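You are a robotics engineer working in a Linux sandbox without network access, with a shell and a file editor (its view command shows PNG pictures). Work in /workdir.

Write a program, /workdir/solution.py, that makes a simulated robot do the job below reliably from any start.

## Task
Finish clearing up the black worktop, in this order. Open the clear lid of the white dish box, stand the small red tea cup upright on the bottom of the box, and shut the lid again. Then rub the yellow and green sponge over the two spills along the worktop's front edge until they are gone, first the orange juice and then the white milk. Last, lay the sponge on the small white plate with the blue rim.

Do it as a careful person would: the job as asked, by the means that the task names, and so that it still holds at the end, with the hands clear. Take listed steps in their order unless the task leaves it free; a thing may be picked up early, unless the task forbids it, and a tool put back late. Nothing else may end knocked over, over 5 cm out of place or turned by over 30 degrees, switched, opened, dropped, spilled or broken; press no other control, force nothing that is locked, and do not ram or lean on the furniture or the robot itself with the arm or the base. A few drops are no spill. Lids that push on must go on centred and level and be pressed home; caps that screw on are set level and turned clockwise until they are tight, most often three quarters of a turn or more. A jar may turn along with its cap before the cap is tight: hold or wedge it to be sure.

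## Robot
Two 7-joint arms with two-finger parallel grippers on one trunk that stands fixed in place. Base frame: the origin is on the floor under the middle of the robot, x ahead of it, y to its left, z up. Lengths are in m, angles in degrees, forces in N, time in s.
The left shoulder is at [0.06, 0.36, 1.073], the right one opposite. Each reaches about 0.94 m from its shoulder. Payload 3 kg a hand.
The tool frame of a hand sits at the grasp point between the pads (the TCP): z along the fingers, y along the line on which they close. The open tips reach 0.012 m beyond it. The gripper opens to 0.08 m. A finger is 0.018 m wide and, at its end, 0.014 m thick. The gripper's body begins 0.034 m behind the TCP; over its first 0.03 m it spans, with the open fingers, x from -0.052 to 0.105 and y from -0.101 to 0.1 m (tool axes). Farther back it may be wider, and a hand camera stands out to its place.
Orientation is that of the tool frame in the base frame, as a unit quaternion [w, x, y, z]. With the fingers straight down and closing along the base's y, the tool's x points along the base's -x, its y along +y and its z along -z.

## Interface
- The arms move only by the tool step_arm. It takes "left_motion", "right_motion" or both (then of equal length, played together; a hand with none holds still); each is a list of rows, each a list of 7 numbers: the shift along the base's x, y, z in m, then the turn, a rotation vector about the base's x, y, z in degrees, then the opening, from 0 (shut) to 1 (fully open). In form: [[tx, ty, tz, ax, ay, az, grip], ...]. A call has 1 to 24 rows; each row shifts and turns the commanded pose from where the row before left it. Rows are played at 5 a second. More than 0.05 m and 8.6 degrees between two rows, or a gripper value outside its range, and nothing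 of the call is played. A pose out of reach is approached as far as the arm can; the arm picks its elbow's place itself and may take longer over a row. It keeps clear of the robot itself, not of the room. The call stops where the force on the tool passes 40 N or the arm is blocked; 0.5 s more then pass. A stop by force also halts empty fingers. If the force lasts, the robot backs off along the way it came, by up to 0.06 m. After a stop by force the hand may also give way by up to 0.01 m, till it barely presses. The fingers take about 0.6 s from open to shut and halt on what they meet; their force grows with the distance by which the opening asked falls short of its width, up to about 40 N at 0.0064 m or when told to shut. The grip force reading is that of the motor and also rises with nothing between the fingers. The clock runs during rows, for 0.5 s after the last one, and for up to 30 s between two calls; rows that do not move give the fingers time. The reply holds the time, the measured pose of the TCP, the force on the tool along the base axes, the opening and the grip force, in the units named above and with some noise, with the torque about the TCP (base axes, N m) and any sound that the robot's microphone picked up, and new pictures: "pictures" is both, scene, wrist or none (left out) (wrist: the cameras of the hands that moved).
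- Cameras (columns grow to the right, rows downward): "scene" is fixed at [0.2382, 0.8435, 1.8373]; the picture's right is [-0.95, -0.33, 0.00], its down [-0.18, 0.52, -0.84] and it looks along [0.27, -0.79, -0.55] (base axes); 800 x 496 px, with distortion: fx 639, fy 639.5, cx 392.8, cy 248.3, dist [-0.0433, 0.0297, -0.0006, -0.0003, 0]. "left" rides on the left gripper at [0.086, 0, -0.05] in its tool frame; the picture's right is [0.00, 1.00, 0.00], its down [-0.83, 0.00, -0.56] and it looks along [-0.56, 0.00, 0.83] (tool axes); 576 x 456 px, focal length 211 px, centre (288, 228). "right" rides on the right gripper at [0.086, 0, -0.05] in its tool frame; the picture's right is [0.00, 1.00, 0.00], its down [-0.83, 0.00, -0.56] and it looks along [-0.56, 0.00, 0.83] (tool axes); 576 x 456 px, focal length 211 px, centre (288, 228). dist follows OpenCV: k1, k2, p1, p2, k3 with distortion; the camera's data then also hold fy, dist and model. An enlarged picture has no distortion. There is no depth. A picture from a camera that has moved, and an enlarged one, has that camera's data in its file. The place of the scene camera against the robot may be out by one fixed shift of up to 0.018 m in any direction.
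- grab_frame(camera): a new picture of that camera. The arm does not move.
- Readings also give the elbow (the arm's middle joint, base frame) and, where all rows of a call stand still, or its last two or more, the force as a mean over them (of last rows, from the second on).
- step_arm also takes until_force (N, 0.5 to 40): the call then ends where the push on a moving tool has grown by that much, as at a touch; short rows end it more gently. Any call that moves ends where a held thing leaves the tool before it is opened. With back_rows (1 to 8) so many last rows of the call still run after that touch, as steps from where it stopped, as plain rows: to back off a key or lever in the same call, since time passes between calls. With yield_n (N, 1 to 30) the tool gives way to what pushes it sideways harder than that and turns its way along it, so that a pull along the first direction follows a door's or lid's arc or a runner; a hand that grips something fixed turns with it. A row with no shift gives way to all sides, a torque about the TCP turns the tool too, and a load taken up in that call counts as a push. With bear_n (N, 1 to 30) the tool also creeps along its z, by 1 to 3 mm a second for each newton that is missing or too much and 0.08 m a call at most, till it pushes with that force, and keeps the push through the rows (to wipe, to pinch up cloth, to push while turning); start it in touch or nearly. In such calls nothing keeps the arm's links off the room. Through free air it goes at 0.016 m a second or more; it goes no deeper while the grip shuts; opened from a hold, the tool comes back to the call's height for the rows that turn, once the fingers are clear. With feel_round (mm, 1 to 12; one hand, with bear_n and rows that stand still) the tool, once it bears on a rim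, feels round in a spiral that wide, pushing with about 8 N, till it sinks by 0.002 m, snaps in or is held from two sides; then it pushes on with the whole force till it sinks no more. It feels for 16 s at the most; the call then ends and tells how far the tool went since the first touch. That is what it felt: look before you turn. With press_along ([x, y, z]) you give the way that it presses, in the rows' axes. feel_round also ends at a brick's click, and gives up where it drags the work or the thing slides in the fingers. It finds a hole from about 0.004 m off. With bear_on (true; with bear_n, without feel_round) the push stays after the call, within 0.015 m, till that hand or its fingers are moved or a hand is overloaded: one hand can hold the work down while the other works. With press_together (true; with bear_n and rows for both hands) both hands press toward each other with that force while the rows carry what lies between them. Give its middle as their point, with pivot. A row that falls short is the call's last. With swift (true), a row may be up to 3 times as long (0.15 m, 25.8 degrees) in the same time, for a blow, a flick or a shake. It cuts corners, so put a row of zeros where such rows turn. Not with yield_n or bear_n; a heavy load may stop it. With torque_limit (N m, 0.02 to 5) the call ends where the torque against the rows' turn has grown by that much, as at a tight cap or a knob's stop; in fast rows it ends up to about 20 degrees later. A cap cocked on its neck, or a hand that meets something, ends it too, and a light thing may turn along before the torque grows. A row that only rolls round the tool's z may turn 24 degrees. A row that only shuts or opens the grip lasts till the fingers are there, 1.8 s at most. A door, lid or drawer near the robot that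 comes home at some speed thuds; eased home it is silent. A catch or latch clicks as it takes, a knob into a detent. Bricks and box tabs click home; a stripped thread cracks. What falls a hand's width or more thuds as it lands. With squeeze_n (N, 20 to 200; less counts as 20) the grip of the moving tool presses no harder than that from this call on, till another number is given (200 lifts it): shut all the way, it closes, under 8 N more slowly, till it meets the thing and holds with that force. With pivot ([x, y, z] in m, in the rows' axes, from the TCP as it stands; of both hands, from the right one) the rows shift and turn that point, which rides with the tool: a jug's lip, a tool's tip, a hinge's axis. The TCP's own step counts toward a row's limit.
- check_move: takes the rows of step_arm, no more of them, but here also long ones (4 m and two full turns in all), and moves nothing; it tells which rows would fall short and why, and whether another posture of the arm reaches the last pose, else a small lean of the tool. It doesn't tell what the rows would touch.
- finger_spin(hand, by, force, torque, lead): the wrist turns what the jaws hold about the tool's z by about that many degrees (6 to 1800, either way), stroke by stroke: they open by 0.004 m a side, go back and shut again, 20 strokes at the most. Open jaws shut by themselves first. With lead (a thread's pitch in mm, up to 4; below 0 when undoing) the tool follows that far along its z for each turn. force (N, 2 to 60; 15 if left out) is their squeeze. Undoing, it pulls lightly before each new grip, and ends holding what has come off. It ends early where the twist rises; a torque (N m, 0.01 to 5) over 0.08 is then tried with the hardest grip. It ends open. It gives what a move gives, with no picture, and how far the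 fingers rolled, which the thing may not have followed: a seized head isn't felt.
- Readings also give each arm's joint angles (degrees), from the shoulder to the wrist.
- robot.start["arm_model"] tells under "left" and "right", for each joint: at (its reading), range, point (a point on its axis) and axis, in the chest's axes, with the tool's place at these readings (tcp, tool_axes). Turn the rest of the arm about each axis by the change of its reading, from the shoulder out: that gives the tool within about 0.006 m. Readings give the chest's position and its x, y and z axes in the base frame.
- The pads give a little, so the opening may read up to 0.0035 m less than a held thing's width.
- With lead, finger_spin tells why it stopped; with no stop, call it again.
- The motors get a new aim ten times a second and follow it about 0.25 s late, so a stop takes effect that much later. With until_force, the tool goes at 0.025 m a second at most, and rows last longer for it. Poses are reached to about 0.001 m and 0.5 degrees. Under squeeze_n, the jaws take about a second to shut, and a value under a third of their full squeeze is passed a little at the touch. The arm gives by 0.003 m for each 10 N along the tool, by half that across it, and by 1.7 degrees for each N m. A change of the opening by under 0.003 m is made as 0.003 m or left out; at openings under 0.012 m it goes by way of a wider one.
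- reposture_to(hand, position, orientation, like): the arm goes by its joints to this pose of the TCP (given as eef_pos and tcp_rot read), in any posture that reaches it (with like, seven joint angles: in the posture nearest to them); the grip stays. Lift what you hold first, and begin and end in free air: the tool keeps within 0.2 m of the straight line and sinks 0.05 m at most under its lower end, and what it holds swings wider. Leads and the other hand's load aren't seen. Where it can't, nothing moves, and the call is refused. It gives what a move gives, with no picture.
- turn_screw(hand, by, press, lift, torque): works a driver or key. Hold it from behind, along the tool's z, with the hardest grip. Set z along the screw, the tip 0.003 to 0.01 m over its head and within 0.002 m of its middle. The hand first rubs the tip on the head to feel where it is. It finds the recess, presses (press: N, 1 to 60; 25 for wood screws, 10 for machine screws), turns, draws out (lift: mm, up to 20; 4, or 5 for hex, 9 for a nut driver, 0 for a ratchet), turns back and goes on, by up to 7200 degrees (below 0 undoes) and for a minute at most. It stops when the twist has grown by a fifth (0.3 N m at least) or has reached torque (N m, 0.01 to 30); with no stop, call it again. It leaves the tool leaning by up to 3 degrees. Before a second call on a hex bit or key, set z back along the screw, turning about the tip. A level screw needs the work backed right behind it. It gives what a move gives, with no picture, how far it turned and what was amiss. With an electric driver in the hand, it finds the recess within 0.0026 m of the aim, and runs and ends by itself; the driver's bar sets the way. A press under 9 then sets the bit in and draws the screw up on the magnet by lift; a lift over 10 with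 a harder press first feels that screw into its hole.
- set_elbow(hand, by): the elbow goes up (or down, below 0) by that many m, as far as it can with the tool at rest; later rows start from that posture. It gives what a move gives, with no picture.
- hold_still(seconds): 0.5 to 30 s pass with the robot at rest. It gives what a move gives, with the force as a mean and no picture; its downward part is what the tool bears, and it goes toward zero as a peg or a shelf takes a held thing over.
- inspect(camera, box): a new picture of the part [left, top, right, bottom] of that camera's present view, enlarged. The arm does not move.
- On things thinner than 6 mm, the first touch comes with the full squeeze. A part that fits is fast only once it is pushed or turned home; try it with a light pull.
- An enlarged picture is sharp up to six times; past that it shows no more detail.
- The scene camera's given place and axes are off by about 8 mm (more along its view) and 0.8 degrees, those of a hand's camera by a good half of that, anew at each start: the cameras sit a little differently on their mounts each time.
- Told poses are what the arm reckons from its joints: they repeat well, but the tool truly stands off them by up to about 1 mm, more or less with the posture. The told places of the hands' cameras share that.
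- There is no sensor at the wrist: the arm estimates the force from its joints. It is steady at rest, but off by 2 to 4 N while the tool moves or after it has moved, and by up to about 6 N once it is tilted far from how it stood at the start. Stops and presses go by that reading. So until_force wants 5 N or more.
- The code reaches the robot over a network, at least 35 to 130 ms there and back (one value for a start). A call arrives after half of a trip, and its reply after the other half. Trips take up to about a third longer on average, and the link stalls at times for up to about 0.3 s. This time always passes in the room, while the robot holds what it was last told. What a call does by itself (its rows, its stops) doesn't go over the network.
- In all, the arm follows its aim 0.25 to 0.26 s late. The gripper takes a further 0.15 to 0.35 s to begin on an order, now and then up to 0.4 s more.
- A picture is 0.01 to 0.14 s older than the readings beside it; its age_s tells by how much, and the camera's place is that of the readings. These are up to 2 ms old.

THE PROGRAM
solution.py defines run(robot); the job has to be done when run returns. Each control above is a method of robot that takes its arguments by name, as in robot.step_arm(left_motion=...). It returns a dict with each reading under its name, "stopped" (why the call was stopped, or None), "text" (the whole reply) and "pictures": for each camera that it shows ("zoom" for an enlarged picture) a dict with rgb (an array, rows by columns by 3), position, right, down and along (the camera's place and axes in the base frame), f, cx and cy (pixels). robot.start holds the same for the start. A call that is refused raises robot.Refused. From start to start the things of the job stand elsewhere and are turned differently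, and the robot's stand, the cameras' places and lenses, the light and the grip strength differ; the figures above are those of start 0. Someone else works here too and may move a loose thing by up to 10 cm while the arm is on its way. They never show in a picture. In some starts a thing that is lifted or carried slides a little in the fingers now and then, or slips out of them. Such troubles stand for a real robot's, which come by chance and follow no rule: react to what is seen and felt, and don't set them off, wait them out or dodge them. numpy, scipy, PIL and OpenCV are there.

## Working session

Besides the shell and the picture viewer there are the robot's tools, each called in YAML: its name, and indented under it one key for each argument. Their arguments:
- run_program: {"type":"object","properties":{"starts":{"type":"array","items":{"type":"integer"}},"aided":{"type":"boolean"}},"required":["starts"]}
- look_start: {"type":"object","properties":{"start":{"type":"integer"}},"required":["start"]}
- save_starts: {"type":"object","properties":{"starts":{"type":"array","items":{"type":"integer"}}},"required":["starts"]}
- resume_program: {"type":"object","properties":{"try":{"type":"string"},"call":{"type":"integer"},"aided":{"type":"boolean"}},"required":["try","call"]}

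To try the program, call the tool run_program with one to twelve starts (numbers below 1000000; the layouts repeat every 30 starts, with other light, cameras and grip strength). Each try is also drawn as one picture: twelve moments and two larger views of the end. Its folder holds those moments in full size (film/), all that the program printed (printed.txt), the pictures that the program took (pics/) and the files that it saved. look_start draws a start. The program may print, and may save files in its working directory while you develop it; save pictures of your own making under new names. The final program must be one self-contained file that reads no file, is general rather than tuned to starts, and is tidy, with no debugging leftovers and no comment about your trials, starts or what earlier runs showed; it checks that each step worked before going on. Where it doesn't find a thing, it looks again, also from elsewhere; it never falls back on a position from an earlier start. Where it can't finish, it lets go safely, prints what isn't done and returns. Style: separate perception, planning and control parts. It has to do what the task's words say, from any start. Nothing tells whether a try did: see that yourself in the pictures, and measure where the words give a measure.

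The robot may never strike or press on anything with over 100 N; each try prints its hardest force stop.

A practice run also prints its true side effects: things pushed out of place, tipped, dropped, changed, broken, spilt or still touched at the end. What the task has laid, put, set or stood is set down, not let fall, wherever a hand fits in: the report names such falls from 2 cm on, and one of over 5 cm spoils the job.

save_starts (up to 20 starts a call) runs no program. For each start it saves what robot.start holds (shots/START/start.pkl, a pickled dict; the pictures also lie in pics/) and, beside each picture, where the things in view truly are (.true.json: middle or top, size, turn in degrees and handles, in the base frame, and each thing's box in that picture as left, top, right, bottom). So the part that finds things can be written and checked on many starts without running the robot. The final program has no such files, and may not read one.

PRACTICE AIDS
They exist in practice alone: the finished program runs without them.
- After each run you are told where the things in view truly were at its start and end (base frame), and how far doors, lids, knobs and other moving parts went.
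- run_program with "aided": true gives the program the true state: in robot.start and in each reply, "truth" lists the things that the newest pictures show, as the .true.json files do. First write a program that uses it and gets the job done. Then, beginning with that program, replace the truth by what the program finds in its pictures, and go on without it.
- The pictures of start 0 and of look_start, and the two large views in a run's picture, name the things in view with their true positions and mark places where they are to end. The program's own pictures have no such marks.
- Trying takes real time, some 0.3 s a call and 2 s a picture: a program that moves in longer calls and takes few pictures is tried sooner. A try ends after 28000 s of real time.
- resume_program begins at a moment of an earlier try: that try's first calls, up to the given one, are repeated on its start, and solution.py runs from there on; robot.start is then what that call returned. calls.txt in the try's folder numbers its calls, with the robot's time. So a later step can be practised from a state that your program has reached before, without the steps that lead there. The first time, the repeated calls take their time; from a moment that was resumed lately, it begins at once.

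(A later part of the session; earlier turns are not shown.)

```bash
cd /workdir; wc -l src/*; cat mkc.sh; cat src/00_head.py; cat src/20_planning.py
```

```text
   161 src/00_head.py
   152 src/10_perception.py
   326 src/12_finders.py
   335 src/20_planning.py
   358 src/25_motions.py
   152 src/30_control.py
   566 src/40_job.py
  2050 total
#!/bin/bash
cd /workdir; cat src/*.py "$@" > solution.py; python3 -m py_compile solution.py
"""Clear the worktop: tea cup into the dish box, wipe up two spills, sponge onto the plate.

Parts: geometry and the model of the kitchen, perception, planning, control, and the job itself.
Lengths are in m and angles in degrees; places are in the robot's base frame unless said otherwise.
"""
import contextlib
import itertools
from dataclasses import dataclass, field, replace

import cv2
import numpy as np
from scipy import ndimage, optimize
from scipy.spatial.transform import Rotation

# ======================================================================================
# Geometry and the model of the kitchen
# ======================================================================================

X, Y, Z = np.eye(3)
HANDS = ("left", "right")
FINGERS_DOWN = np.diag([-1.0, 1.0, -1.0])
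MAX_OPENING = 0.08
CAMERA_PLACE = np.array([0.086, 0.0, -0.05])  # in the tool frame
CAMERA_LEAN = 34.2                            # of its view from the tool's z

TOP = 0.82  # height of the worktop
# Fixed furniture as (x range, y range, z range) in the room frame: its origin is on the floor under
# the inner corner of the worktop, x points at the wall behind the box and y runs along the front edge.
WALL_X = 0.615
FURNITURE = {
    "worktop": ((0.0, 0.7), (-0.7, 2.0), (0.0, TOP)),
    "sink top": ((-2.0, 0.0), (-0.7, 0.0), (0.0, TOP)),
    "wall": ((WALL_X, 1.0), (-0.7, 2.0), (0.0, 2.5)),
    "wall cupboard": ((0.285, 0.7), (-0.7, 0.49), (1.505, 2.5)),
    "cooker hood": ((0.105, 0.7), (0.63, 1.6), (1.54, 2.5)),
    "dish cupboard": ((0.31, 0.7), (-0.7, -0.015), (TOP, 1.37)),
    "hob board": ((0.078, 0.535), (0.615, 1.5), (TOP, 0.833)),
    "hob": ((0.11, 0.56), (0.715, 1.5), (TOP, 0.95)),
    "glassware": ((0.08, 0.31), (-0.7, -0.24), (TOP, 1.2)),
    "tap": ((-1.2, -0.1), (-0.7, -0.3), (TOP, 1.3)),
}

# The dish box in its own frame: origin on the floor under its middle, x from the lid's tab to the hinge.
BOX_FLOOR = TOP + 0.005
BOX_FOOT = np.array([0.135, 0.202])    # half sizes of the bottom
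BOX_MOUTH = np.array([0.150, 0.217])   # half sizes under the rim
RIM_HALF = np.array([0.162, 0.229])
RIM_Z, RIM_BAR = 0.989, 0.016
HINGE = np.array([0.150, 0.0, RIM_Z])
LID_HEIGHT, LID_TAPER = 0.138, 0.017
TAB_MIDDLE = np.array([-0.1605, 0.0, 1.009])
TAB_HALF = np.array([0.0125, 0.045, 0.004])
BOX_SWEEP = 0.235                      # how far the rounded corners of its bottom reach
BOWL_RADIUS, BOWL_TOP = 0.092, 0.902

CUP_RADIUS, CUP_FOOT, CUP_HEIGHT = 0.030, 0.016, 0.045
CUP_TILT = float(np.degrees(np.arctan2(CUP_HEIGHT, CUP_RADIUS - CUP_FOOT)))  # when it lies on its side
SPONGE_HALF = np.array([0.045, 0.030, 0.015])
PLATE_RADIUS, PLATE_TOP, PLATE_FLOOR = 0.075, 0.842, 0.829


def unit(v):
    return v / np.linalg.norm(v, axis=-1, keepdims=True)


def turn(axis, degrees):
    """Rotation matrix about an axis."""
    return Rotation.from_rotvec(unit(np.asarray(axis, float)) * np.radians(degrees)).as_matrix()


def turn_between(start, end):
    """Rotation vector, in degrees, that takes one orientation to another."""
    return np.degrees(Rotation.from_matrix(end @ start.T).as_rotvec())


def wrap(degrees, period=360.0):
    return (degrees + period / 2) % period - period / 2


def bearing(v):
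    return float(np.degrees(np.arctan2(v[1], v[0])))


def at_height(point, z):
    return np.array([point[0], point[1], z], float)


def hand_axes(yaw, pitch=0.0, roll=0.0):
    """Tool orientation: fingers lean from straight down toward the bearing `yaw`, then roll about themselves."""
    return turn(Z, yaw) @ turn(Y, -pitch) @ FINGERS_DOWN @ turn(Z, roll)


@dataclass(frozen=True)
class Frame:
    """A place on the floor plan with a heading. Heights pass through unchanged."""
    x: float
    y: float
    yaw: float = 0.0

    @property
    def origin(self):
        return np.array([self.x, self.y, 0.0])

    @property
    def axes(self):
        return turn(Z, self.yaw)

    def to_base(self, points):
        return np.asarray(points, float) @ self.axes.T + self.origin

    def to_local(self, points):
        return (np.asarray(points, float) - self.origin) @ self.axes

    def moved(self, shift, by=0.0):
        return Frame(self.x + shift[0], self.y + shift[1], self.yaw + by)

    def toward(self, other, part):
        return self.moved((other.origin - self.origin) * part, wrap(other.yaw - self.yaw) * part)

    def distance(self, other):
        return float(np.hypot(self.x - other.x, self.y - other.y))


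def on_lid(points, angle):
    """Where points of the shut lid (box frame) lie when it is open by an angle."""
    return (np.asarray(points, float) - HINGE) @ turn(Y, angle).T + HINGE


@dataclass
class World:
    """What is known of the kitchen. A loose thing is None while it is in a hand or not found."""
    room: Frame = None
    box: Frame = None
    lid: float = 0.0
    bowl: Frame = None
    cup: Frame = None
    sponge: Frame = None
    plate: Frame = None
    spills: dict = field(default_factory=dict)  # name -> points on the worktop

    @property
    def work_place(self):
        """Where the box has room to be turned round, and its lid to swing."""
        return Frame(*self.room.to_base([0.305, 0.28, 0])[:2], self.room.yaw)

    def in_box(self, point):
        return bool((np.abs(self.box.to_local(point)[:2]) < BOX_FOOT).all())

    def floor(self, point):
        """The height of what a small thing stands on at a place."""
        if self.plate and self.plate.distance(Frame(*point[:2])) < PLATE_RADIUS - 0.02:
            return PLATE_FLOOR
        return BOX_FLOOR if self.in_box(point) else TOP


class Failure(Exception):
    """A step could not be done."""


class NoWay(Failure):
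    """The arm cannot get to where a step has to be done."""

# ======================================================================================
# Planning: the arm's kinematics, room to move, and the search for paths
# ======================================================================================

def _hand_spheres():
    """Spheres (x, y, z, radius) that cover the gripper's body, its camera and the wrist, in the tool frame."""
    spheres = [(x, y, -0.044, 0.008) for x in (-0.014, 0.014) for y in np.linspace(-0.095, 0.095, 9)]
    spheres += [(0.0, y, z, r) for y in np.linspace(-0.081, 0.081, 6) for z, r in ((-0.060, 0.022), (-0.086, 0.024))]
    spheres += [(0.0, y, -0.128, 0.022) for y in (-0.084, -0.055, 0.055, 0.084)]
    spheres += [(-0.041, y, z, 0.013) for y in (-0.012, 0.012) for z in (-0.058, -0.075)]
    spheres += [(0.092, 0.0, -0.067, 0.022), (0.058, 0.0, -0.087, 0.009)]
    spheres += [(0.0, 0.0, z, 0.046) for z in (-0.135, -0.17, -0.21, -0.25)]
    return np.array(spheres)


HAND_SPHERES = _hand_spheres()
FINGER_SPHERES = np.array([(0.0, 0.007, 0.002, 0.009), (0.0, 0.014, -0.020, 0.011)])
NO_LOAD = np.zeros((0, 4))
HAND_MARGIN, ARM_MARGIN, ARMS_APART = 0.004, 0.010, 0.035


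def carried(spheres, tcp, tool):
    """Centres (poses, spheres, 3) and radii of spheres that ride on the tool."""
    return tcp[:, None] + spheres[:, :3] @ tool.transpose(0, 2, 1), spheres[:, 3]


def least_gap(a, a_radii, b, b_radii):
    """For each posture, the least distance between two sets of spheres."""
    squares = (a ** 2).sum(2)[..., None] + (b ** 2).sum(-1)[..., None, :] - 2 * a @ np.swapaxes(b, -1, -2)
    return (np.sqrt(squares.clip(0)) - a_radii[:, None] - b_radii).min((1, 2))


class Chain:
    """Kinematics of one arm, for many postures at once (rows of seven joint angles)."""

    def __init__(self, model, chest):
        self.zero = np.array(model["at"], float)
        self.low, self.high = np.array(model["range"], float).T
        self.points = np.array(model["point"]) + chest
        self.axes = np.array([unit(np.array(a)) for a in model["axis"]])
        self.tcp = np.array(model["tcp"]) + chest
        self.tool = Rotation.from_matrix(np.array(model["tool_axes"]).T).as_matrix()
        self.cross = np.array([np.cross(np.eye(3), a) for a in self.axes])
        self.shoulder = self.points[0]
        self.sense = np.sign(self.axes[0, 2])  # the left arm is the mirror image of the right one
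        self.barred = []                       # postures that the arm could not be brought into

    def forward(self, q):
        """Joint places, joint axes, TCP and tool axes."""
        angle = np.radians(np.atleast_2d(q) - self.zero)
        rot, shift = np.eye(3)[None], np.zeros((len(angle), 3))
        places, axes = np.empty((2, len(angle), 7, 3))
        for i, (point, k) in enumerate(zip(self.points, self.cross)):
            places[:, i], axes[:, i] = rot @ point + shift, rot @ self.axes[i]
            a = angle[:, i, None, None]
            rot = rot @ (np.eye(3) + np.sin(a) * k + (1 - np.cos(a)) * (k @ k))
            shift = places[:, i] - rot @ point
        return places, axes, rot @ self.tcp + shift, rot @ self.tool

    def pose(self, q):
        _, _, tcp, tool = self.forward(q)
        return tcp[0], tool[0]

    def approach(self, q, place, axes, steps, damping=1e-5):
        """Least joint motion toward a pose, as the arm itself moves. Gives the postures and what is left over."""
        q = np.array(q, float)
        for step in range(steps + 1):
            joints, hinges, tcp, tool = self.forward(q)
            twist = Rotation.from_matrix(axes @ tool.transpose(0, 2, 1)).as_rotvec()
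            error = np.concatenate([place - tcp, twist], 1)
            if step == steps:
                return q, np.linalg.norm(error * [1, 1, 1, 0.1, 0.1, 0.1], axis=1)
            jac = np.concatenate([np.cross(hinges, tcp[:, None] - joints), hinges], 2)
            gram = jac.transpose(0, 2, 1) @ jac + damping * np.eye(6)
            move = np.degrees(jac @ np.linalg.solve(gram, error[..., None]))[..., 0]
            move /= np.maximum(1.0, np.abs(move).max(1, keepdims=True) / 35.0)
            q = np.clip(q + move, self.low, self.high)

    def seeds(self, place, axes):
        """Postures with the elbow at several places, from which to solve for poses: (poses, seeds, 7)."""
        facing = np.degrees(np.arctan2(*(place - self.shoulder)[:, 1::-1].T)) * self.sense
        swings = [(0, 0, 0), (35, -20, -35), (-35, -20, 35), (35, 25, -35), (-35, 25, 35), (70, -45, -75),
                  (-70, -45, 75), (70, 45, -75), (-70, 45, 75)]
        q = np.tile([0.0, 0.0, 0.0, 110.0, 0.0, 55.0, 0.0], (len(place), len(swings), 1))
        q[..., :3] = swings
        q[..., 0] += facing[:, None]
        _, hinges, _, tool = self.forward(q.reshape(-1, 7))
        wanted = np.repeat(axes, len(swings), 0)
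        sine = sum(np.einsum("ni,ni->n", np.cross(tool[..., k], wanted[..., k]), hinges[:, 6]) for k in (0, 1))
        cosine = sum(np.einsum("ni,ni->n", tool[..., k], wanted[..., k]) for k in (0, 1))
        middle = (self.low[6] + self.high[6]) / 2
        q[..., 6] = (wrap(np.degrees(np.arctan2(sine, cosine)) - middle) + middle).reshape(q.shape[:2])
        return np.clip(q, self.low + 5, self.high - 5)

    def strain(self, q):
        """0 for an easy posture, 1 or more where a joint is too near its end or the arm too straight."""
        room = np.minimum(q - self.low, self.high - q)
        easy = np.array([38.0, 22.0, 38.0, 14.0, 38.0, 18.0, 38.0])
        least = np.array([18.0, 6.0, 18.0, 5.0, 18.0, 4.0, 10.0])
        stretched = (52.0 - q[:, 3]) / 16.0
        barred = [2 - np.abs(q - posture).max(1) / 20 for posture in self.barred]
        return np.max([((easy - room) / (easy - least)).max(1), stretched, *barred], 0).clip(0)

    def spheres(self, q):
        """Centres (postures, spheres, 3) and radii that cover the arm, from the wrist to the shoulder."""
        joints, hinges, tcp, tool = self.forward(q)
        shoulder, upper, elbow, wrist = joints[:, 0], joints[:, 2], joints[:, 3], joints[:, 4]
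        along = hinges[:, 4] * np.sign(np.einsum("ni,ni->n", hinges[:, 4], wrist - elbow))[:, None]
        side = hinges[:, 5] * self.sense
        arm = [(wrist + side * s, 0.057) for s in (0.0, 0.04, 0.07)]
        arm += [((wrist + tcp - 0.207 * tool[..., 2]) / 2, 0.05)]
        arm += [(wrist - along * a + side * s, r) for a, s, r in (
            (0.06, 0.09, 0.034), (0.10, 0.085, 0.032), (0.14, 0.075, 0.032), (0.18, 0.045, 0.05),
            (0.22, 0.0, 0.06), (0.27, 0.0, 0.06), (0.32, 0.0, 0.06))]
        arm += [(elbow + hinges[:, 3] * s, 0.06) for s in (-0.06, 0.0, 0.06)]
        arm += [(shoulder + (upper - shoulder) * t, 0.063) for t in (0.8, 0.6, 0.4)]
        return np.stack([c for c, _ in arm], 1), np.array([r for _, r in arm])

    def body(self, q):
        """The same for the hand and the arm together."""
        _, _, tcp, tool = self.forward(q)
        return tuple(np.concatenate(parts, axis) for parts, axis in
                     zip(zip(carried(HAND_SPHERES[18:], tcp, tool), self.spheres(q)), (1, 0)))


def slab(frame, middle, half, lean=np.eye(3)):
    """A block (middle, axes, half sizes) that is given in a frame."""
    return frame.to_base(middle), frame.axes @ lean, np.asarray(half, float)


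def sloping_walls(low_half, low_z, high_half, high_z, thickness):
    """The four walls of a tub or a dome as (middle, half sizes, lean)."""
    for axis, sign in itertools.product((0, 1), (-1, 1)):
        spread = high_half[axis] - low_half[axis]
        middle, half = (low_z + high_z) / 2 * Z, np.full(3, np.hypot(high_z - low_z, spread) / 2)
        middle[axis] = sign * ((low_half[axis] + high_half[axis]) / 2 - thickness / 2)
        half[axis], half[1 - axis] = thickness / 2, (low_half[1 - axis] + high_half[1 - axis]) / 2
        yield middle, half, turn((Y, -X)[axis], sign * np.degrees(np.arctan2(spread, high_z - low_z)))


def box_blocks(box, lid):
    crown, crown_z = BOX_MOUTH - LID_TAPER, RIM_Z + LID_HEIGHT
    panes = list(sloping_walls(BOX_MOUTH, RIM_Z, crown, crown_z, 0.004))
    panes += [((crown_z - 0.002) * Z, (*crown, 0.002), np.eye(3)), (TAB_MIDDLE, TAB_HALF, np.eye(3))]
    return {"box": [slab(box, *wall) for wall in sloping_walls(BOX_FOOT, TOP, BOX_MOUTH, RIM_Z, 0.005)],
            "rim": [slab(box, *wall) for wall in sloping_walls(RIM_HALF, RIM_Z - RIM_BAR, RIM_HALF, RIM_Z, 0.014)],
            "lid": [slab(box, on_lid(middle, lid), half, turn(Y, lid) @ lean) for middle, half, lean in panes]}


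def solids(world):
    """The kitchen as lists of blocks by name, and of upright drums (middle, radius, half height) by name."""
    blocks = {name: [slab(world.room, np.mean(span, 1), np.ptp(span, axis=1) / 2)] for name, span in FURNITURE.items()}
    if world.box:
        blocks.update(box_blocks(world.box, world.lid))
    if world.sponge:
        blocks["sponge"] = [slab(world.sponge, (TOP + SPONGE_HALF[2]) * Z, SPONGE_HALF)]
    drums = {}
    for name, radius, top in (("cup", CUP_RADIUS, TOP + CUP_HEIGHT + 0.005), ("plate", PLATE_RADIUS, PLATE_TOP),
                              ("bowl", BOWL_RADIUS, BOWL_TOP)):
        thing = getattr(world, name)
        if thing:
            drums[name] = (at_height(thing.origin, (TOP + top) / 2), radius, (top - TOP) / 2)
    return blocks, drums


class Space:
    """Room to move: the kitchen, the other arm, and what the fingers hold and may touch."""

    def __init__(self, world, other_arm, opening=MAX_OPENING, touch=(), load=NO_LOAD):
        blocks, self.drums = solids(world)
        self.other_arm, self.touch = other_arm, touch
        finger = FINGER_SPHERES + [0, opening / 2, 0, 0]
        self.tips = np.concatenate([finger, finger * [1, -1, 1, 1], load])
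        names, parts = zip(*[(name, part) for name in blocks for part in blocks[name]])
        self.touchable = np.array([name in touch for name in names])
        self.axes = np.concatenate([axes for _, axes, _ in parts], 1).astype(np.float32)
        self.offset = np.concatenate([middle @ axes for middle, axes, _ in parts]).astype(np.float32)
        self.half = np.concatenate([half for _, _, half in parts]).astype(np.float32)

    def distance(self, points, touching=False):
        """Distance from points (..., 3) to the nearest thing."""
        flat = points.reshape(-1, 3).astype(np.float32)
        out = np.abs(flat @ self.axes - self.offset) - self.half
        x, y, z = out[:, 0::3], out[:, 1::3], out[:, 2::3]
        gap = np.sqrt(x.clip(0) ** 2 + y.clip(0) ** 2 + z.clip(0) ** 2) + np.maximum(np.maximum(x, y), z).clip(max=0)
        gap = (gap[:, ~self.touchable] if touching else gap).min(1)
        for name, (middle, radius, half) in self.drums.items():
            if not (touching and name in self.touch):
                side = np.hypot(flat[:, 0] - middle[0], flat[:, 1] - middle[1]) - radius
                over = np.abs(flat[:, 2] - middle[2]) - half
                gap = np.minimum(gap, np.hypot(side.clip(0), over.clip(0)) + np.maximum(side, over).clip(max=0))
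        return gap.reshape(points.shape[:-1])

    def in_sight(self, eye, target, width=0.02):
        line = target + np.linspace(0.06, np.linalg.norm(eye - target), 20)[:, None] * unit(eye - target)
        return self.distance(line).min() > width

    def hand_room(self, tcp, tool):
        """For each tool pose, the room that the hand has beyond its safety margin; below 0 it is too tight."""
        (body, body_radii), (tips, tip_radii) = carried(HAND_SPHERES, tcp, tool), carried(self.tips, tcp, tool)
        return np.minimum((self.distance(body) - body_radii).min(1) - HAND_MARGIN,
                          (self.distance(tips, touching=True) - tip_radii).min(1) - HAND_MARGIN / 2)

    def arm_room(self, chain, q):
        """The same for the arm at each posture, against the kitchen and the robot itself."""
        centres, radii = chain.body(q)
        first = len(HAND_SPHERES) - 18
        arm, near, gripper = slice(first, None), slice(0, first + 4), slice(0, first - 4)
        forearm, upper_arm = slice(first + 4, first + 11), slice(-3, None)
        column = chain.shoulder + np.array([0.03, -0.05, -0.13, -0.21, -0.29])[:, None] * Z
        return np.min([(self.distance(centres[:, arm]) - radii[arm]).min(1) - ARM_MARGIN,
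                       least_gap(centres, radii, *self.other_arm) - ARMS_APART,
                       least_gap(centres[:, near], radii[near], column, np.array([0.12, 0.12, 0.075, 0.075, 0.1])),
                       least_gap(centres[:, near], radii[near], centres[:, upper_arm], radii[upper_arm]),
                       least_gap(centres[:, gripper], radii[gripper], centres[:, forearm], radii[forearm])], 0)

    def clearance(self, chain, q):
        return np.minimum(self.hand_room(*chain.forward(q)[2:]), self.arm_room(chain, q))


@dataclass
class Option:
    """One way to do a step: tool poses (place, axes) to pass through, and how little it is liked."""
    poses: list
    cost: float = 0.0
    note: object = None
    posture: np.ndarray = None    # where the arm is to start it from
    final: np.ndarray = None      # and where it ends up
    clearance: float = 0.0


def best_options(chain, options, spaces, now, reposture=True, least=0.0, count=4):
    """The best options that the arm can follow, best first.

    spaces[i] is the room on the way to pose i. With `reposture` the arm may take any posture for the first
    pose, else it goes there straight from the posture `now`.
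    """
    if not options:
        return []
    places = np.array([[place for place, _ in o.poses] for o in options])
    axes = np.array([[tool for _, tool in o.poses] for o in options])
    roomy = np.min([space.hand_room(places[:, i], axes[:, i]) for i, space in enumerate(spaces)], 0) >= least
    if not roomy.any():
        return []
    options, places, axes = list(itertools.compress(options, roomy)), places[roomy], axes[roomy]
    if reposture:
        seeds = np.concatenate([chain.seeds(places[:, 0], axes[:, 0]), np.tile(now, (len(options), 1, 1))], 1)
        which = np.repeat(np.arange(len(options)), seeds.shape[1])
        q, error = chain.approach(seeds.reshape(-1, 7), places[which, 0], axes[which, 0], 14, damping=1e-3)
        ok = (error < 0.002) & (chain.strain(q) < 1)
        q, which = q[ok], which[ok]
        _, distinct = np.unique(np.c_[which, np.round(q[:, [0, 2, 4]] / 14)], axis=0, return_index=True)
        q, which = q[distinct], which[distinct]
        places, axes = (np.concatenate([a[:, :1], a], 1) for a in (places, axes))
    else:
        which, q = np.arange(len(options)), np.tile(now, (len(options), 1))
        places, axes = (np.concatenate([np.repeat(a[None, None], len(options), 0), b], 1)
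                        for a, b in zip(chain.pose(now), (places, axes)))
    first, room, strain = q.copy(), np.full(len(q), np.inf), np.zeros(len(q))
    for leg, space in enumerate(spaces):
        shift = places[:, leg + 1] - places[:, leg]
        twist = Rotation.from_matrix(axes[:, leg + 1] @ axes[:, leg].transpose(0, 2, 1)).as_rotvec()
        steps = int(np.ceil(max(np.linalg.norm(shift, axis=1).max() / 0.03,
                                np.linalg.norm(twist, axis=1).max() / 0.2, 0.5)))
        for t in np.arange(1, steps + 1) / steps:
            if not len(q):
                return []
            place, tool = places[:, leg] + shift * t, Rotation.from_rotvec(twist * t).as_matrix() @ axes[:, leg]
            after, error = chain.approach(q, place[which], tool[which], 2)
            strain = np.maximum(strain, np.maximum(chain.strain(after), (np.abs(after - q).max(1) - 15) / 15))
            ok = (error < 0.003) & (strain < 1)
            if ok.any():
                left, index = np.unique(which[ok], return_inverse=True)
                room[ok] = np.min([room[ok], space.hand_room(place[left], tool[left])[index],
                                   space.arm_room(chain, after[ok])], 0)
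            ok &= room >= least
            q, which, first, room, strain = after[ok], which[ok], first[ok], room[ok], strain[ok]
    cost = (np.array([o.cost for o in options])[which] + tightness(room) + 2 * strain ** 2
            + np.abs(first - now).sum(1) / 400 + (np.abs(first[:, [0, 2, 4]]).max(1) / 130) ** 2 / 2)
    return [replace(options[which[i]], posture=first[i], final=q[i], clearance=float(room[i]), cost=float(cost[i]))
            for i in np.argsort(cost)[:count]]


def best_pair(chains, choices):
    """Of each arm's options the two that go best together: the hands far apart, the arms uncrossed and clear."""
    pairs = []
    for left, right in itertools.product(*choices):
        across = left.poses[1][0] - right.poses[1][0]
        if np.linalg.norm(across) > 0.15 and across[1] > 0:
            pairs.append((left.cost + right.cost + 0.5 / np.linalg.norm(across), (left, right)))
    for _, pair in sorted(pairs, key=lambda entry: entry[0]):
        left, right = (chain.body(np.linspace(o.posture, o.final, 4)) for chain, o in zip(chains, pair))
        if least_gap(*left, *right).min() > ARMS_APART + 0.02:
            return pair
    return None


def joint_route(chain, space, start, goal, rng, direct=True):
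    """Postures that lead from one posture to another on straight lines in joint space, or None."""
    ends = space.clearance(chain, np.array([start, goal]))

    def room(a, b):
        """How far each of the lines a -> b stays above the room it needs; less is needed near the two ends."""
        a, b = np.broadcast_arrays(np.atleast_2d(a), np.atleast_2d(b))
        t = np.linspace(0, 1, int(np.abs(b - a).max() / 4) + 2)[:, None, None]
        q = (a + (b - a) * t).reshape(-1, 7)
        need = np.min([np.full(len(q), 0.02)] + [end - 0.001 + np.abs(q - posture).max(1) * 0.0008
                                                 for end, posture in zip(ends, (start, goal))], 0)
        return (space.clearance(chain, q) - need).reshape(len(t), -1).min(0)

    if direct and room(start, goal)[0] >= 0:
        return [goal]
    trees = [[[start]], [[goal]]]
    for spread in (12, 20, 30, 30, 40, 40, 50, 50):
        vias = start + (goal - start) * rng.uniform(0, 1, (150, 1)) + rng.normal(0, spread, (150, 7))
        vias = vias[chain.strain(vias) < 1]
        vias = vias[space.clearance(chain, vias) > 0.03][:30] if len(vias) else vias
        if not len(vias):
            continue
        reached = []
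        for tree in trees:
            routes = [min(tree, key=lambda r: np.abs(r[-1] - via).sum() + 40 * len(r)) for via in vias]
            free = room(np.array([r[-1] for r in routes]), vias) >= 0
            reached.append([r + [via] if ok else None for r, via, ok in zip(routes, vias, free)])
            tree += [r for r in reached[-1] if r]
        whole = [a[1:] + b[-2::-1] for a, b in zip(*reached) if a and b]
        if whole:
            return min(whole, key=lambda r: np.abs(np.diff([start] + r, axis=0)).max(1).sum())
    return None


def tightness(room):
    return 3 * (1 - room.clip(max=0.02) / 0.02) ** 2
```

```bash
cd /workdir; cat src/25_motions.py
```

```text
# ======================================================================================
# Planning: the tool paths of the single steps
# ======================================================================================

RESTS = np.array([[-45.0, -50.0, 0.0, 135.0, 0.0, 90.0, -45.0], [10.0, -65.0, 0.0, 140.0, 0.0, 100.0, 10.0]])
LID_OPEN, LID_AJAR = 76.0, 8.0     # angles to which the lid is swung
LID_WIDE, LID_SHUT = 68.0, 2.0     # and from which on it counts as open, and as shut
SLIGHT_TURN = 8.0                  # of the box, which it may make anywhere
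A_DROP, FEW_DROPS = 15e-6, 150e-6  # wet areas
DRYING_TIME = 15.0                 # for the thin film that the sponge leaves
CUP_GRIP = 0.031                   # height of the TCP over the foot of the cup
SPONGE_GRIP = 0.021                # and over the underside of the sponge
SPONGE_SQUEEZED, DRAG_OPENING, RIM_OPENING = 0.036, 0.024, 0.04
CARRY_Z, SKIM_Z = RIM_Z + 0.06, TOP + 0.10
SPONGE_WIPES = np.array([0.038, 0.023])  # half sizes of the patch that the sponge is sure to wipe

# The two shut fingertips, as points in the tool frame; their front edges are rounded.
FINGERTIPS = np.array([(sx * x, sy * 0.013, z) for sx in (-1, 1) for sy in (-1, 1) for x, z in
                       [(0.006, 0.0105), (0.008, 0.0095)] + [(0.0087, z) for z in np.arange(0.008, -0.03, -0.001)]])
TAB_EDGE = TAB_MIDDLE[0] - TAB_HALF[0]
SPONGE_OUTLINE = np.array([(x, y, 0.0) for x in np.linspace(-0.037, 0.037, 7) for y in (-0.022, 0.0, 0.022)
                           if y or abs(x) > 0.03])


def raised(pose, by):
    return pose[0] + by * Z, pose[1]


def withdrawn(pose, by):
    """The pose drawn back along the fingers."""
    return pose[0] - by * pose[1][:, 2], pose[1]


def camera_pose(eye, yaw, tilt):
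    """Tool pose that puts the hand's camera at `eye`, looking `tilt` degrees up from straight down toward `yaw`."""
    axes = hand_axes(yaw, tilt - CAMERA_LEAN)
    return eye - axes @ CAMERA_PLACE, axes


def look_options(target, yaw, distance, space, beyond=8.0, avoid=()):
    """Poses from which the camera sees a place, a little above the middle of its picture."""
    options = []
    for scale, tilt, swing in itertools.product((0.8, 1.0, 1.25, 1.6), (4, 16, 28, 42), np.arange(-75, 76, 25)):
        eye = target - distance * scale * hand_axes(yaw + swing, tilt)[:, 2]
        if space.in_sight(eye, target) and all(np.linalg.norm(eye - other) > distance / 2 for other in avoid):
            cost = 2 * abs(np.log(scale)) + abs(tilt - 16) / 30 + abs(swing) / 100
            options.append(Option([camera_pose(eye, yaw + swing, tilt + beyond)], cost))
    return options


def survey_options(box, facing, avoid=()):
    """Poses from which the camera sees the box, the whole swing of its lid and the worktop before it."""
    options, tabs = [], box.to_base([on_lid(TAB_MIDDLE, angle) for angle in (60, 70, 80)])
    for back, z, swing in itertools.product((0.39, 0.35, 0.44), (1.36, 1.32, 1.40), (0, -15, 15, -30, 30)):
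        ahead = turn(Z, facing + swing)[:, 0]
        eye = at_height(box.origin - back * ahead, z)
        if all(np.linalg.norm(eye - other) > 0.08 for other in avoid):
            highest = np.degrees(np.arctan2((tabs - eye) @ ahead, z - tabs[:, 2])).max()
            options.append(Option([camera_pose(eye, facing + swing, highest - 31)],
                                  8 * abs(back - 0.39) + 8 * abs(z - 1.36) + abs(swing) / 30))
    return options


def tab_pose(box, angle, axes, side, depth, gap=0.0):
    """Tool pose in which the shut fingertips lie `depth` behind the tab's edge, under it (side -1) or on it (+1)."""
    tips = FINGERTIPS @ (turn(Y, -angle) @ box.axes.T @ axes).T
    x = TAB_EDGE + depth - tips[:, 0].max()
    engaged = tips[tips[:, 0] >= tips[:, 0].max() - max(depth - 0.001, 0.01)]
    z = TAB_MIDDLE[2] + side * (TAB_HALF[2] + gap) - side * (side * engaged[:, 2]).min()
    return box.to_base(on_lid([x, 0.0, z], angle)), axes


def lid_stages(start, end):
    """(lid angle, depth behind the tab's edge, gap to the tab) from coming up to the tab until leaving it."""
    start = start if end else max(start, 3.0)
    shallow, deep = 0.011, 0.017
    stages = [(start, deep, 0.012)]
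    if start < LID_AJAR < end:  # the tips come in level until they are at the rim, and go deeper later, without load
        stages = [(start, -0.004, 0.017), (start, shallow, 0.017), (start, shallow, 0),
                  (LID_AJAR, shallow, 0), (LID_AJAR, shallow, 0.013), (LID_AJAR, deep, 0.011)]
        start = LID_AJAR
    stages += [(angle, deep, 0) for angle in np.linspace(start, end, int(np.ceil(abs(end - start) / 6)) + 1)]
    return stages + [(end, deep, 0.012)]


def lid_poses(box, start, end, style):
    """Tool poses that swing the lid: clear of the tab, through the stages, and clear of it again."""
    shut, wide = np.array(style)
    poses = []
    for angle, depth, gap in lid_stages(start, end):
        bank, yaw, pitch = shut + (wide - shut) * angle / 80
        axes = box.axes @ turn(X, bank) @ hand_axes(yaw, pitch)
        poses.append(tab_pose(box, angle, axes, 1 if end <= start else -1, depth, gap))
    return [withdrawn(poses[0], 0.06)] + poses + [withdrawn(poses[-1], 0.06)]


def lid_options(box, start, end):
    """Ways to swing the lid; a style is the hand's (bank, yaw, pitch) with the lid shut and with it wide open."""
    styles = itertools.product(itertools.product((-45, -25, 0, 25, 45), (-14, 0, 14), (42, 52, 66)),
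                               itertools.product([0], (-25, 0, 25), (56, 68)))
    return [Option(lid_poses(box, start, end, (shut, wide)),
                   abs(shut[0]) / 30 + abs(shut[1]) / 40 + abs(wide[1]) / 60 + max(0, 55 - shut[2]) / 25, (shut, wide))
            for shut, wide in styles]


def box_is_handy(world):
    """Whether the lid's tab faces the robot, and the open lid would stay clear of the wall behind the box."""
    crown = world.box.to_base(on_lid(corners_of(*np.outer(BOX_MOUTH - LID_TAPER, (-1, 1)), [RIM_Z + LID_HEIGHT]), LID_OPEN))
    return abs(wrap(world.box.yaw - world.room.yaw)) < 10 and world.room.to_local(crown)[:, 0].max() < WALL_X - 0.005


def stroke_ends(box, goal, pivot):
    """Where one stroke may take the box on its way to a goal, the longest first. Only at the pivot is it turned far."""
    by = wrap(goal.yaw - box.yaw)
    if abs(by) > SLIGHT_TURN and box.distance(pivot) < 0.015:
        return [replace(pivot, yaw=box.yaw + by / count) for count in np.unique(np.ceil(abs(by) / np.array([46, 34, 24, 14])))]
    return [box.toward(replace(pivot, yaw=box.yaw) if abs(by) > SLIGHT_TURN else goal, part) for part in (1.0, 0.5)]


def rim_grips():
    """Tool poses, in the box's frame, with one fingertip on the rim and one under it; each with its cost."""
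    spots = [(sign * (RIM_HALF - 0.003), -sign) for sign in corners_of((-1, 1), (-1, 1))]
    spots += [((sign * RIM_HALF[0], y), (-sign, 0)) for sign in (-1, 1) for y in (-0.2, -0.14, -0.08, 0.08, 0.14, 0.2)]
    spots += [((x, sign * RIM_HALF[1]), (0, -sign)) for sign in (-1, 1) for x in (-0.135, -0.07, 0.0, 0.07, 0.135)]
    for (spot, inward), swing, pitch, roll in itertools.product(spots, (-25, 0, 25), (72, 84), (-90, 90)):
        axes = hand_axes(bearing(inward) + swing, pitch, roll)
        yield (at_height(spot, RIM_Z - RIM_BAR / 2) - abs(swing) / 12000 * axes[:, 2], axes), abs(swing) / 25 + (84 - pitch) / 24


def rim_poses(grip, boxes):
    return [(box.to_base(grip[0]), box.axes @ grip[1]) for box in boxes]


def rim_options(boxes):
    """Ways for one hand to take the rim, go along with the box through some places and leave it again."""
    ways = [(rim_poses(grip, boxes), cost, grip) for grip, cost in rim_grips()]
    return [Option([withdrawn(poses[0], 0.04), *poses, withdrawn(poses[-1], 0.04)], cost, grip) for poses, cost, grip in ways]


def held_spheres(points, radius, pitch):
    """Spheres in the tool frame for a held thing, from its points about the TCP as it stood when it was taken."""
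    return np.c_[np.asarray(points) @ hand_axes(0, pitch), np.full(len(points), radius)]


def cup_load(pitch):
    ring = [(0.018 * np.cos(a), 0.018 * np.sin(a), 0.003) for a in np.arange(8) * np.pi / 4]
    return np.concatenate([held_spheres(ring, 0.012, pitch), held_spheres([-0.015 * Z], CUP_FOOT, pitch)])


def sponge_load(pitch):
    return held_spheres(SPONGE_OUTLINE - (SPONGE_GRIP - 0.008) * Z, 0.008, pitch)


def sponge_shape(pitch):
    """Corners, in the tool frame, of a block that encloses the held sponge."""
    return corners_of((-0.05, 0.05), (-0.035, 0.035), np.array([-0.003, 0.034]) - SPONGE_GRIP) @ hand_axes(0, pitch)


def shifted(poses, shift):
    return [(place + shift, axes) for place, axes in poses]


def pick_poses(grip):
    """Over a thing, just over it, round it, and lifted again."""
    over, near = withdrawn(raised(grip, 0.04), 0.04), withdrawn(raised(grip, 0.008), 0.026)
    return [over, near, grip, near, over]


def cup_pick_options(world):
    """Ways to take the upright cup. Fingers that lean far grip it higher, to keep the camera off the worktop."""
    grip = at_height(world.cup.origin, world.floor(world.cup.origin) + CUP_GRIP)
    return [Option(pick_poses((grip + max(pitch - 22, 0) / 4000 * Z, hand_axes(world.room.yaw + yaw, pitch))),
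                   pitch / 30 + (abs(yaw) > 60), pitch)
            for yaw, pitch in itertools.product(np.arange(-105, 106, 15), (8, 15, 22, 30, 38))]


def fallen_cup_options(world, stance):
    """Ways to take a fallen cup. The note is the pitch of the fingers at which it is to be put down again.

    That stands a lying cup up, and lays one that is upside down on its side. Where the hand cannot turn it
    so far, it is put down as it lay, in a handier place.
    """
    cup, lying = world.cup, stance == "lying"
    foot, mouth = (ring.mean(0) for ring in np.split(cup.to_base(cup_points(stance)), 2))
    axis, options = unit(mouth - foot), []
    for yaw, pitch, bank in itertools.product(np.arange(0, 360, 180 if lying else 30), np.arange(-40, 41, 10),
                                              (0, -12, 12, -24, 24) if lying else [0]):
        axes = turn(axis, bank) @ hand_axes(cup.yaw + yaw, pitch)
        grip = foot + CUP_GRIP * axis + world.floor(cup.origin) * Z - 0.005 * axes[:, 2]
        for tilt in [0] + ([-CUP_TILT if yaw else CUP_TILT] if lying else [-90, 90]):
            if abs(pitch + tilt) < 85:
                cost = abs(bank) / 24 + max(abs(pitch + tilt) - 50, 0) / 10 + 10 * (not tilt)
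                options.append(Option(pick_poses((grip, axes)), cost, pitch + tilt))
    return options


def cup_place_options(box, bowl, pitch):
    """Poses over a free spot of the box's bottom, down on it, and up again."""
    options = []
    for x, y in itertools.product(np.arange(-0.04, 0.07, 0.02), np.arange(-0.12, 0.13, 0.02)):
        spot = box.to_base([x, y, BOX_FLOOR + CUP_GRIP])
        if not bowl or bowl.distance(Frame(*spot[:2])) > BOWL_RADIUS + CUP_RADIUS + 0.03:
            for yaw in np.arange(-90, 91, 15):
                down = spot, hand_axes(box.yaw + yaw, pitch)
                options.append(Option([(at_height(spot, CARRY_Z), down[1]), down], 2 * np.hypot(x, y), (x, y, yaw)))
    return options


def wiping_pitch(chain, spills):
    """How far the fingers should lean when wiping: the nearer a spill, the less, or the arm has to fold too far."""
    nearest = min(np.linalg.norm((spill.mean(0) - chain.shoulder)[:2]) for spill in spills)
    return float(np.clip(80 * (nearest - 0.32), 2, 14))


def sponge_pick_options(sponge, pitch, floor=TOP, changes=(-3, 0, 4)):
    grip = at_height(sponge.origin, floor + SPONGE_GRIP)
    return [Option(pick_poses((grip, hand_axes(sponge.yaw + flip, pitch + change))), abs(change) / 10, pitch + change)
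            for flip, change in itertools.product((0, 180), changes)]


def sponge_room(space, sponges):
    """How far each of some places of the sponge is from the things round it."""
    outlines = np.array([sponge.to_base(SPONGE_OUTLINE + (TOP + 0.012) * Z) for sponge in sponges])
    return space.distance(outlines, touching=True).min(1) - 0.008


def slide_goals(sponge, room, space, wet):
    """Places to which the sponge can be slid in a straight line and where it can then be turned freely."""
    least = min(sponge_room(space, [sponge])[0] - 0.002, 0.004)
    goals = []
    for shift in itertools.product(np.arange(-0.26, 0.11, 0.02), np.arange(-0.12, 0.121, 0.008)):
        way = [sponge.moved(room.axes[:2, :2] @ shift * t) for t in (0.25, 0.5, 0.75, 1.0)]
        if room.to_local(way[-1].origin)[0] < 0.07 or sponge_room(space, way).min() < least:
            continue
        if len(wet) and min(np.linalg.norm(wet[:, :2] - at.origin[:2], axis=1).min() for at in way) < 0.06:
            continue
        turned = [way[-1].moved((0, 0), by) for by in np.arange(-90, 91, 15)]
        free = sponge_room(space, turned) > 0.004
        goals += [turned[i] for i in range(len(turned)) if free[min(i, 6):max(i, 6) + 1].all()]
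    return goals


def handy_goals(chain, sponge, goals, pitch, space, now):
    """Of the places to which the sponge may be slid, the few at which an arm takes it best, each with its cost."""
    by_heading = {}
    for goal in goals:
        for flip, option in enumerate(sponge_pick_options(goal, pitch, changes=[0])):
            cost = 3 * goal.distance(sponge) + abs(goal.yaw - sponge.yaw) / 120
            by_heading.setdefault((goal.yaw, flip), []).append(replace(option, cost=cost, note=goal))
    promising = []
    for options in by_heading.values():
        tcp, tool = (np.array([o.poses[2][k] for o in options]) for k in (0, 1))
        stretch = np.linalg.norm(tcp - 0.21 * tool[..., 2] - chain.shoulder, axis=1)
        cost = [o.cost for o in options] + tightness(space.hand_room(tcp, tool)) + 15 * (stretch - 0.66).clip(0)
        promising += [options[i] for i in np.argsort(cost)[:6]]
    best = {}
    for option in best_options(chain, promising, [space] * 5, now, least=0.004, count=300):
        best.setdefault(option.note.yaw, (option.note, option.cost))
    handy = list(best.values())[:4]
    for goal, cost in handy[:1]:  # and steps on the way there, in case one slide cannot do it all
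        if goal.distance(sponge) > 0.05:
            handy += [(sponge.moved((goal.origin - sponge.origin) * part), cost + 4 - 2 * part) for part in (0.5, 1.0)]
    return handy


def slide_options(sponge, goal, facing):
    """Poses that press two fingertips on the sponge, slide it to a goal, turn it there and let it go."""
    def pressing(at, yaw, pitch, roll):
        axes = hand_axes(yaw, pitch, roll)
        tips = FINGERTIPS @ axes.T
        lowest = tips[tips[:, 2] < tips[:, 2].min() + 0.003].mean(0)
        return at_height(at.origin, TOP + 2 * SPONGE_HALF[2] - 0.004) - lowest, axes

    options, by = [], goal.yaw - sponge.yaw
    for yaw, pitch, roll in itertools.product(facing + np.arange(-90, 91, 15), (10, 20, 30, 40, 50), (0, 180)):
        first, last = pressing(sponge, yaw, pitch, roll), pressing(goal, yaw + by, pitch, roll)
        options.append(Option([withdrawn(raised(first, 0.04), 0.04), raised(first, 0.02), first,
                               pressing(goal, yaw, pitch, roll), last, raised(last, 0.06)], pitch / 40, goal))
    return options


def wipe_options(spill, room, space, pitch):
    """Strokes along the worktop's edge that cover a spill. Each begins on the plate's side and leads away from it."""
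    local = room.to_local(spill)[:, :2]
    low, high = local.min(0), local.max(0)
    ys = np.arange(min(low[1] - 0.012, high[1] - 0.06), max(high[1] + 0.012, low[1] + 0.03), 0.002)
    options = []
    for yaw, inset in itertools.product(np.arange(-60, 61, 15), (0.024, 0.031, 0.038)):
        axes = hand_axes(room.yaw + yaw, pitch)
        first, last = max(low[0] + inset, 0.03), max(high[0] - inset, 0.03)
        strokes, swept = [], []
        for x in np.linspace(first, last, 3) if last > first + 0.006 else [(first + last) / 2] * 3:
            for x in x - np.arange(0, 0.03, 0.004):
                places = room.to_base(np.c_[np.full(len(ys), x), ys, np.full(len(ys), TOP + SPONGE_GRIP)])
                runs, count = ndimage.label(space.hand_room(places, np.tile(axes, (len(ys), 1, 1))) > 0.001)
                if count:
                    swept.append(places[runs == 1 + np.bincount(runs)[1:].argmax()])
                    strokes.append(swept[-1][[-1, 0]])
                    break
        if len(strokes) < 3:
            continue
        offsets = (spill[:, None] - np.concatenate(swept)[::2]) @ turn(Z, room.yaw + yaw)[:, :2]
        missed = 1 - (np.abs(offsets) < SPONGE_WIPES).all(2).any(1).mean()
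        points = []
        for begin, end in strokes:
            corner = begin + unit(end - begin + 1e-9) * min(0.012, np.linalg.norm(end - begin))
            points += [corner, begin, end, begin, corner]
        poses = [(point, axes) for point in points[1:]]
        above = [(place + 0.06 * Z - max(room.to_local(place)[0] - 0.07, 0) * room.axes[:, 0], axes)
                 for place in (points[1], points[-1])]
        options.append(Option(above[:1] + poses + above[1:],
                              25 * missed + abs(yaw) / 40 + 40 * (inset - 0.024), (yaw, missed)))
    return options


def sponge_place_options(plate, facing, pitch):
    """Poses over the plate and down on it. Where the arm has to fold far, the sponge may come down a little tilted."""
    options = []
    for yaw, less in itertools.product(np.arange(-75, 76, 15), (0, 4, 8, 12)):
        down = at_height(plate.origin, PLATE_FLOOR + SPONGE_GRIP), hand_axes(facing + yaw, pitch - less)
        options.append(Option([withdrawn(raised(down, 0.05), 0.03), raised(down, 0.03), down], abs(yaw) / 60 + less / 6))
    return options


def set_aside_options(world, height, pitch, reach):
    """Poses over a spot of the worktop's front strip, dry and out of the box's reach if it can be, and down on it.

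    Fingers that ought to lean far may lean less: the thing rights itself.
    """
    options = []
    for x, y, yaw, less in itertools.product((0.075, 0.045), np.arange(-0.05, 0.41, 0.05), np.arange(-180, 180, 30),
                                             (0, 10, 20) if abs(pitch) > 35 else [0]):
        axes = hand_axes(world.room.yaw + yaw, pitch - np.sign(pitch) * less)
        down = world.room.to_base([x, y, TOP + height]), axes
        wet = any(np.linalg.norm((spill - down[0])[:, :2], axis=1).min() < 0.04 for spill in world.spills.values())
        swept = world.work_place.distance(Frame(*down[0][:2])) < reach
        options.append(Option([raised(down, 0.05), down], 3 * wet + 20 * swept + abs(y - 0.27) - 20 * (x - 0.075) + less / 10))
    return options


def carry_routes(start, goal, room):
    """Lists of three poses that lead from a pose toward a goal: straight, or along the worktop's front strip."""
    height = max(min(start[0][2], goal[0][2]), SKIM_Z)
    lifted = at_height(start[0], max(start[0][2], SKIM_Z)), start[1]
    routes = [[start] * 3]
    for lane in (0.06, 0.03):
        enter, leave = (room.to_base([lane, room.to_local(pose[0])[1], height]) for pose in (start, goal))
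        routes.append([lifted, (enter, start[1]), (leave, goal[1])])
        routes.append([lifted, (enter, goal[1]), (leave, goal[1])])
        routes.append([lifted, (enter, start[1]), (at_height(enter, max(goal[0][2], height)), start[1])])
    return routes


def retreat_options(pose, room):
    """Short straight ways out of a tight place."""
    ways = [Z, -pose[1][:, 2], -room.axes[:, 0], Z - room.axes[:, 0], Z - pose[1][:, 2]]
    return [[(pose[0] + unit(way) * length, pose[1]) for length in (0.015, 0.03, 0.05, 0.07)] for way in ways]
```

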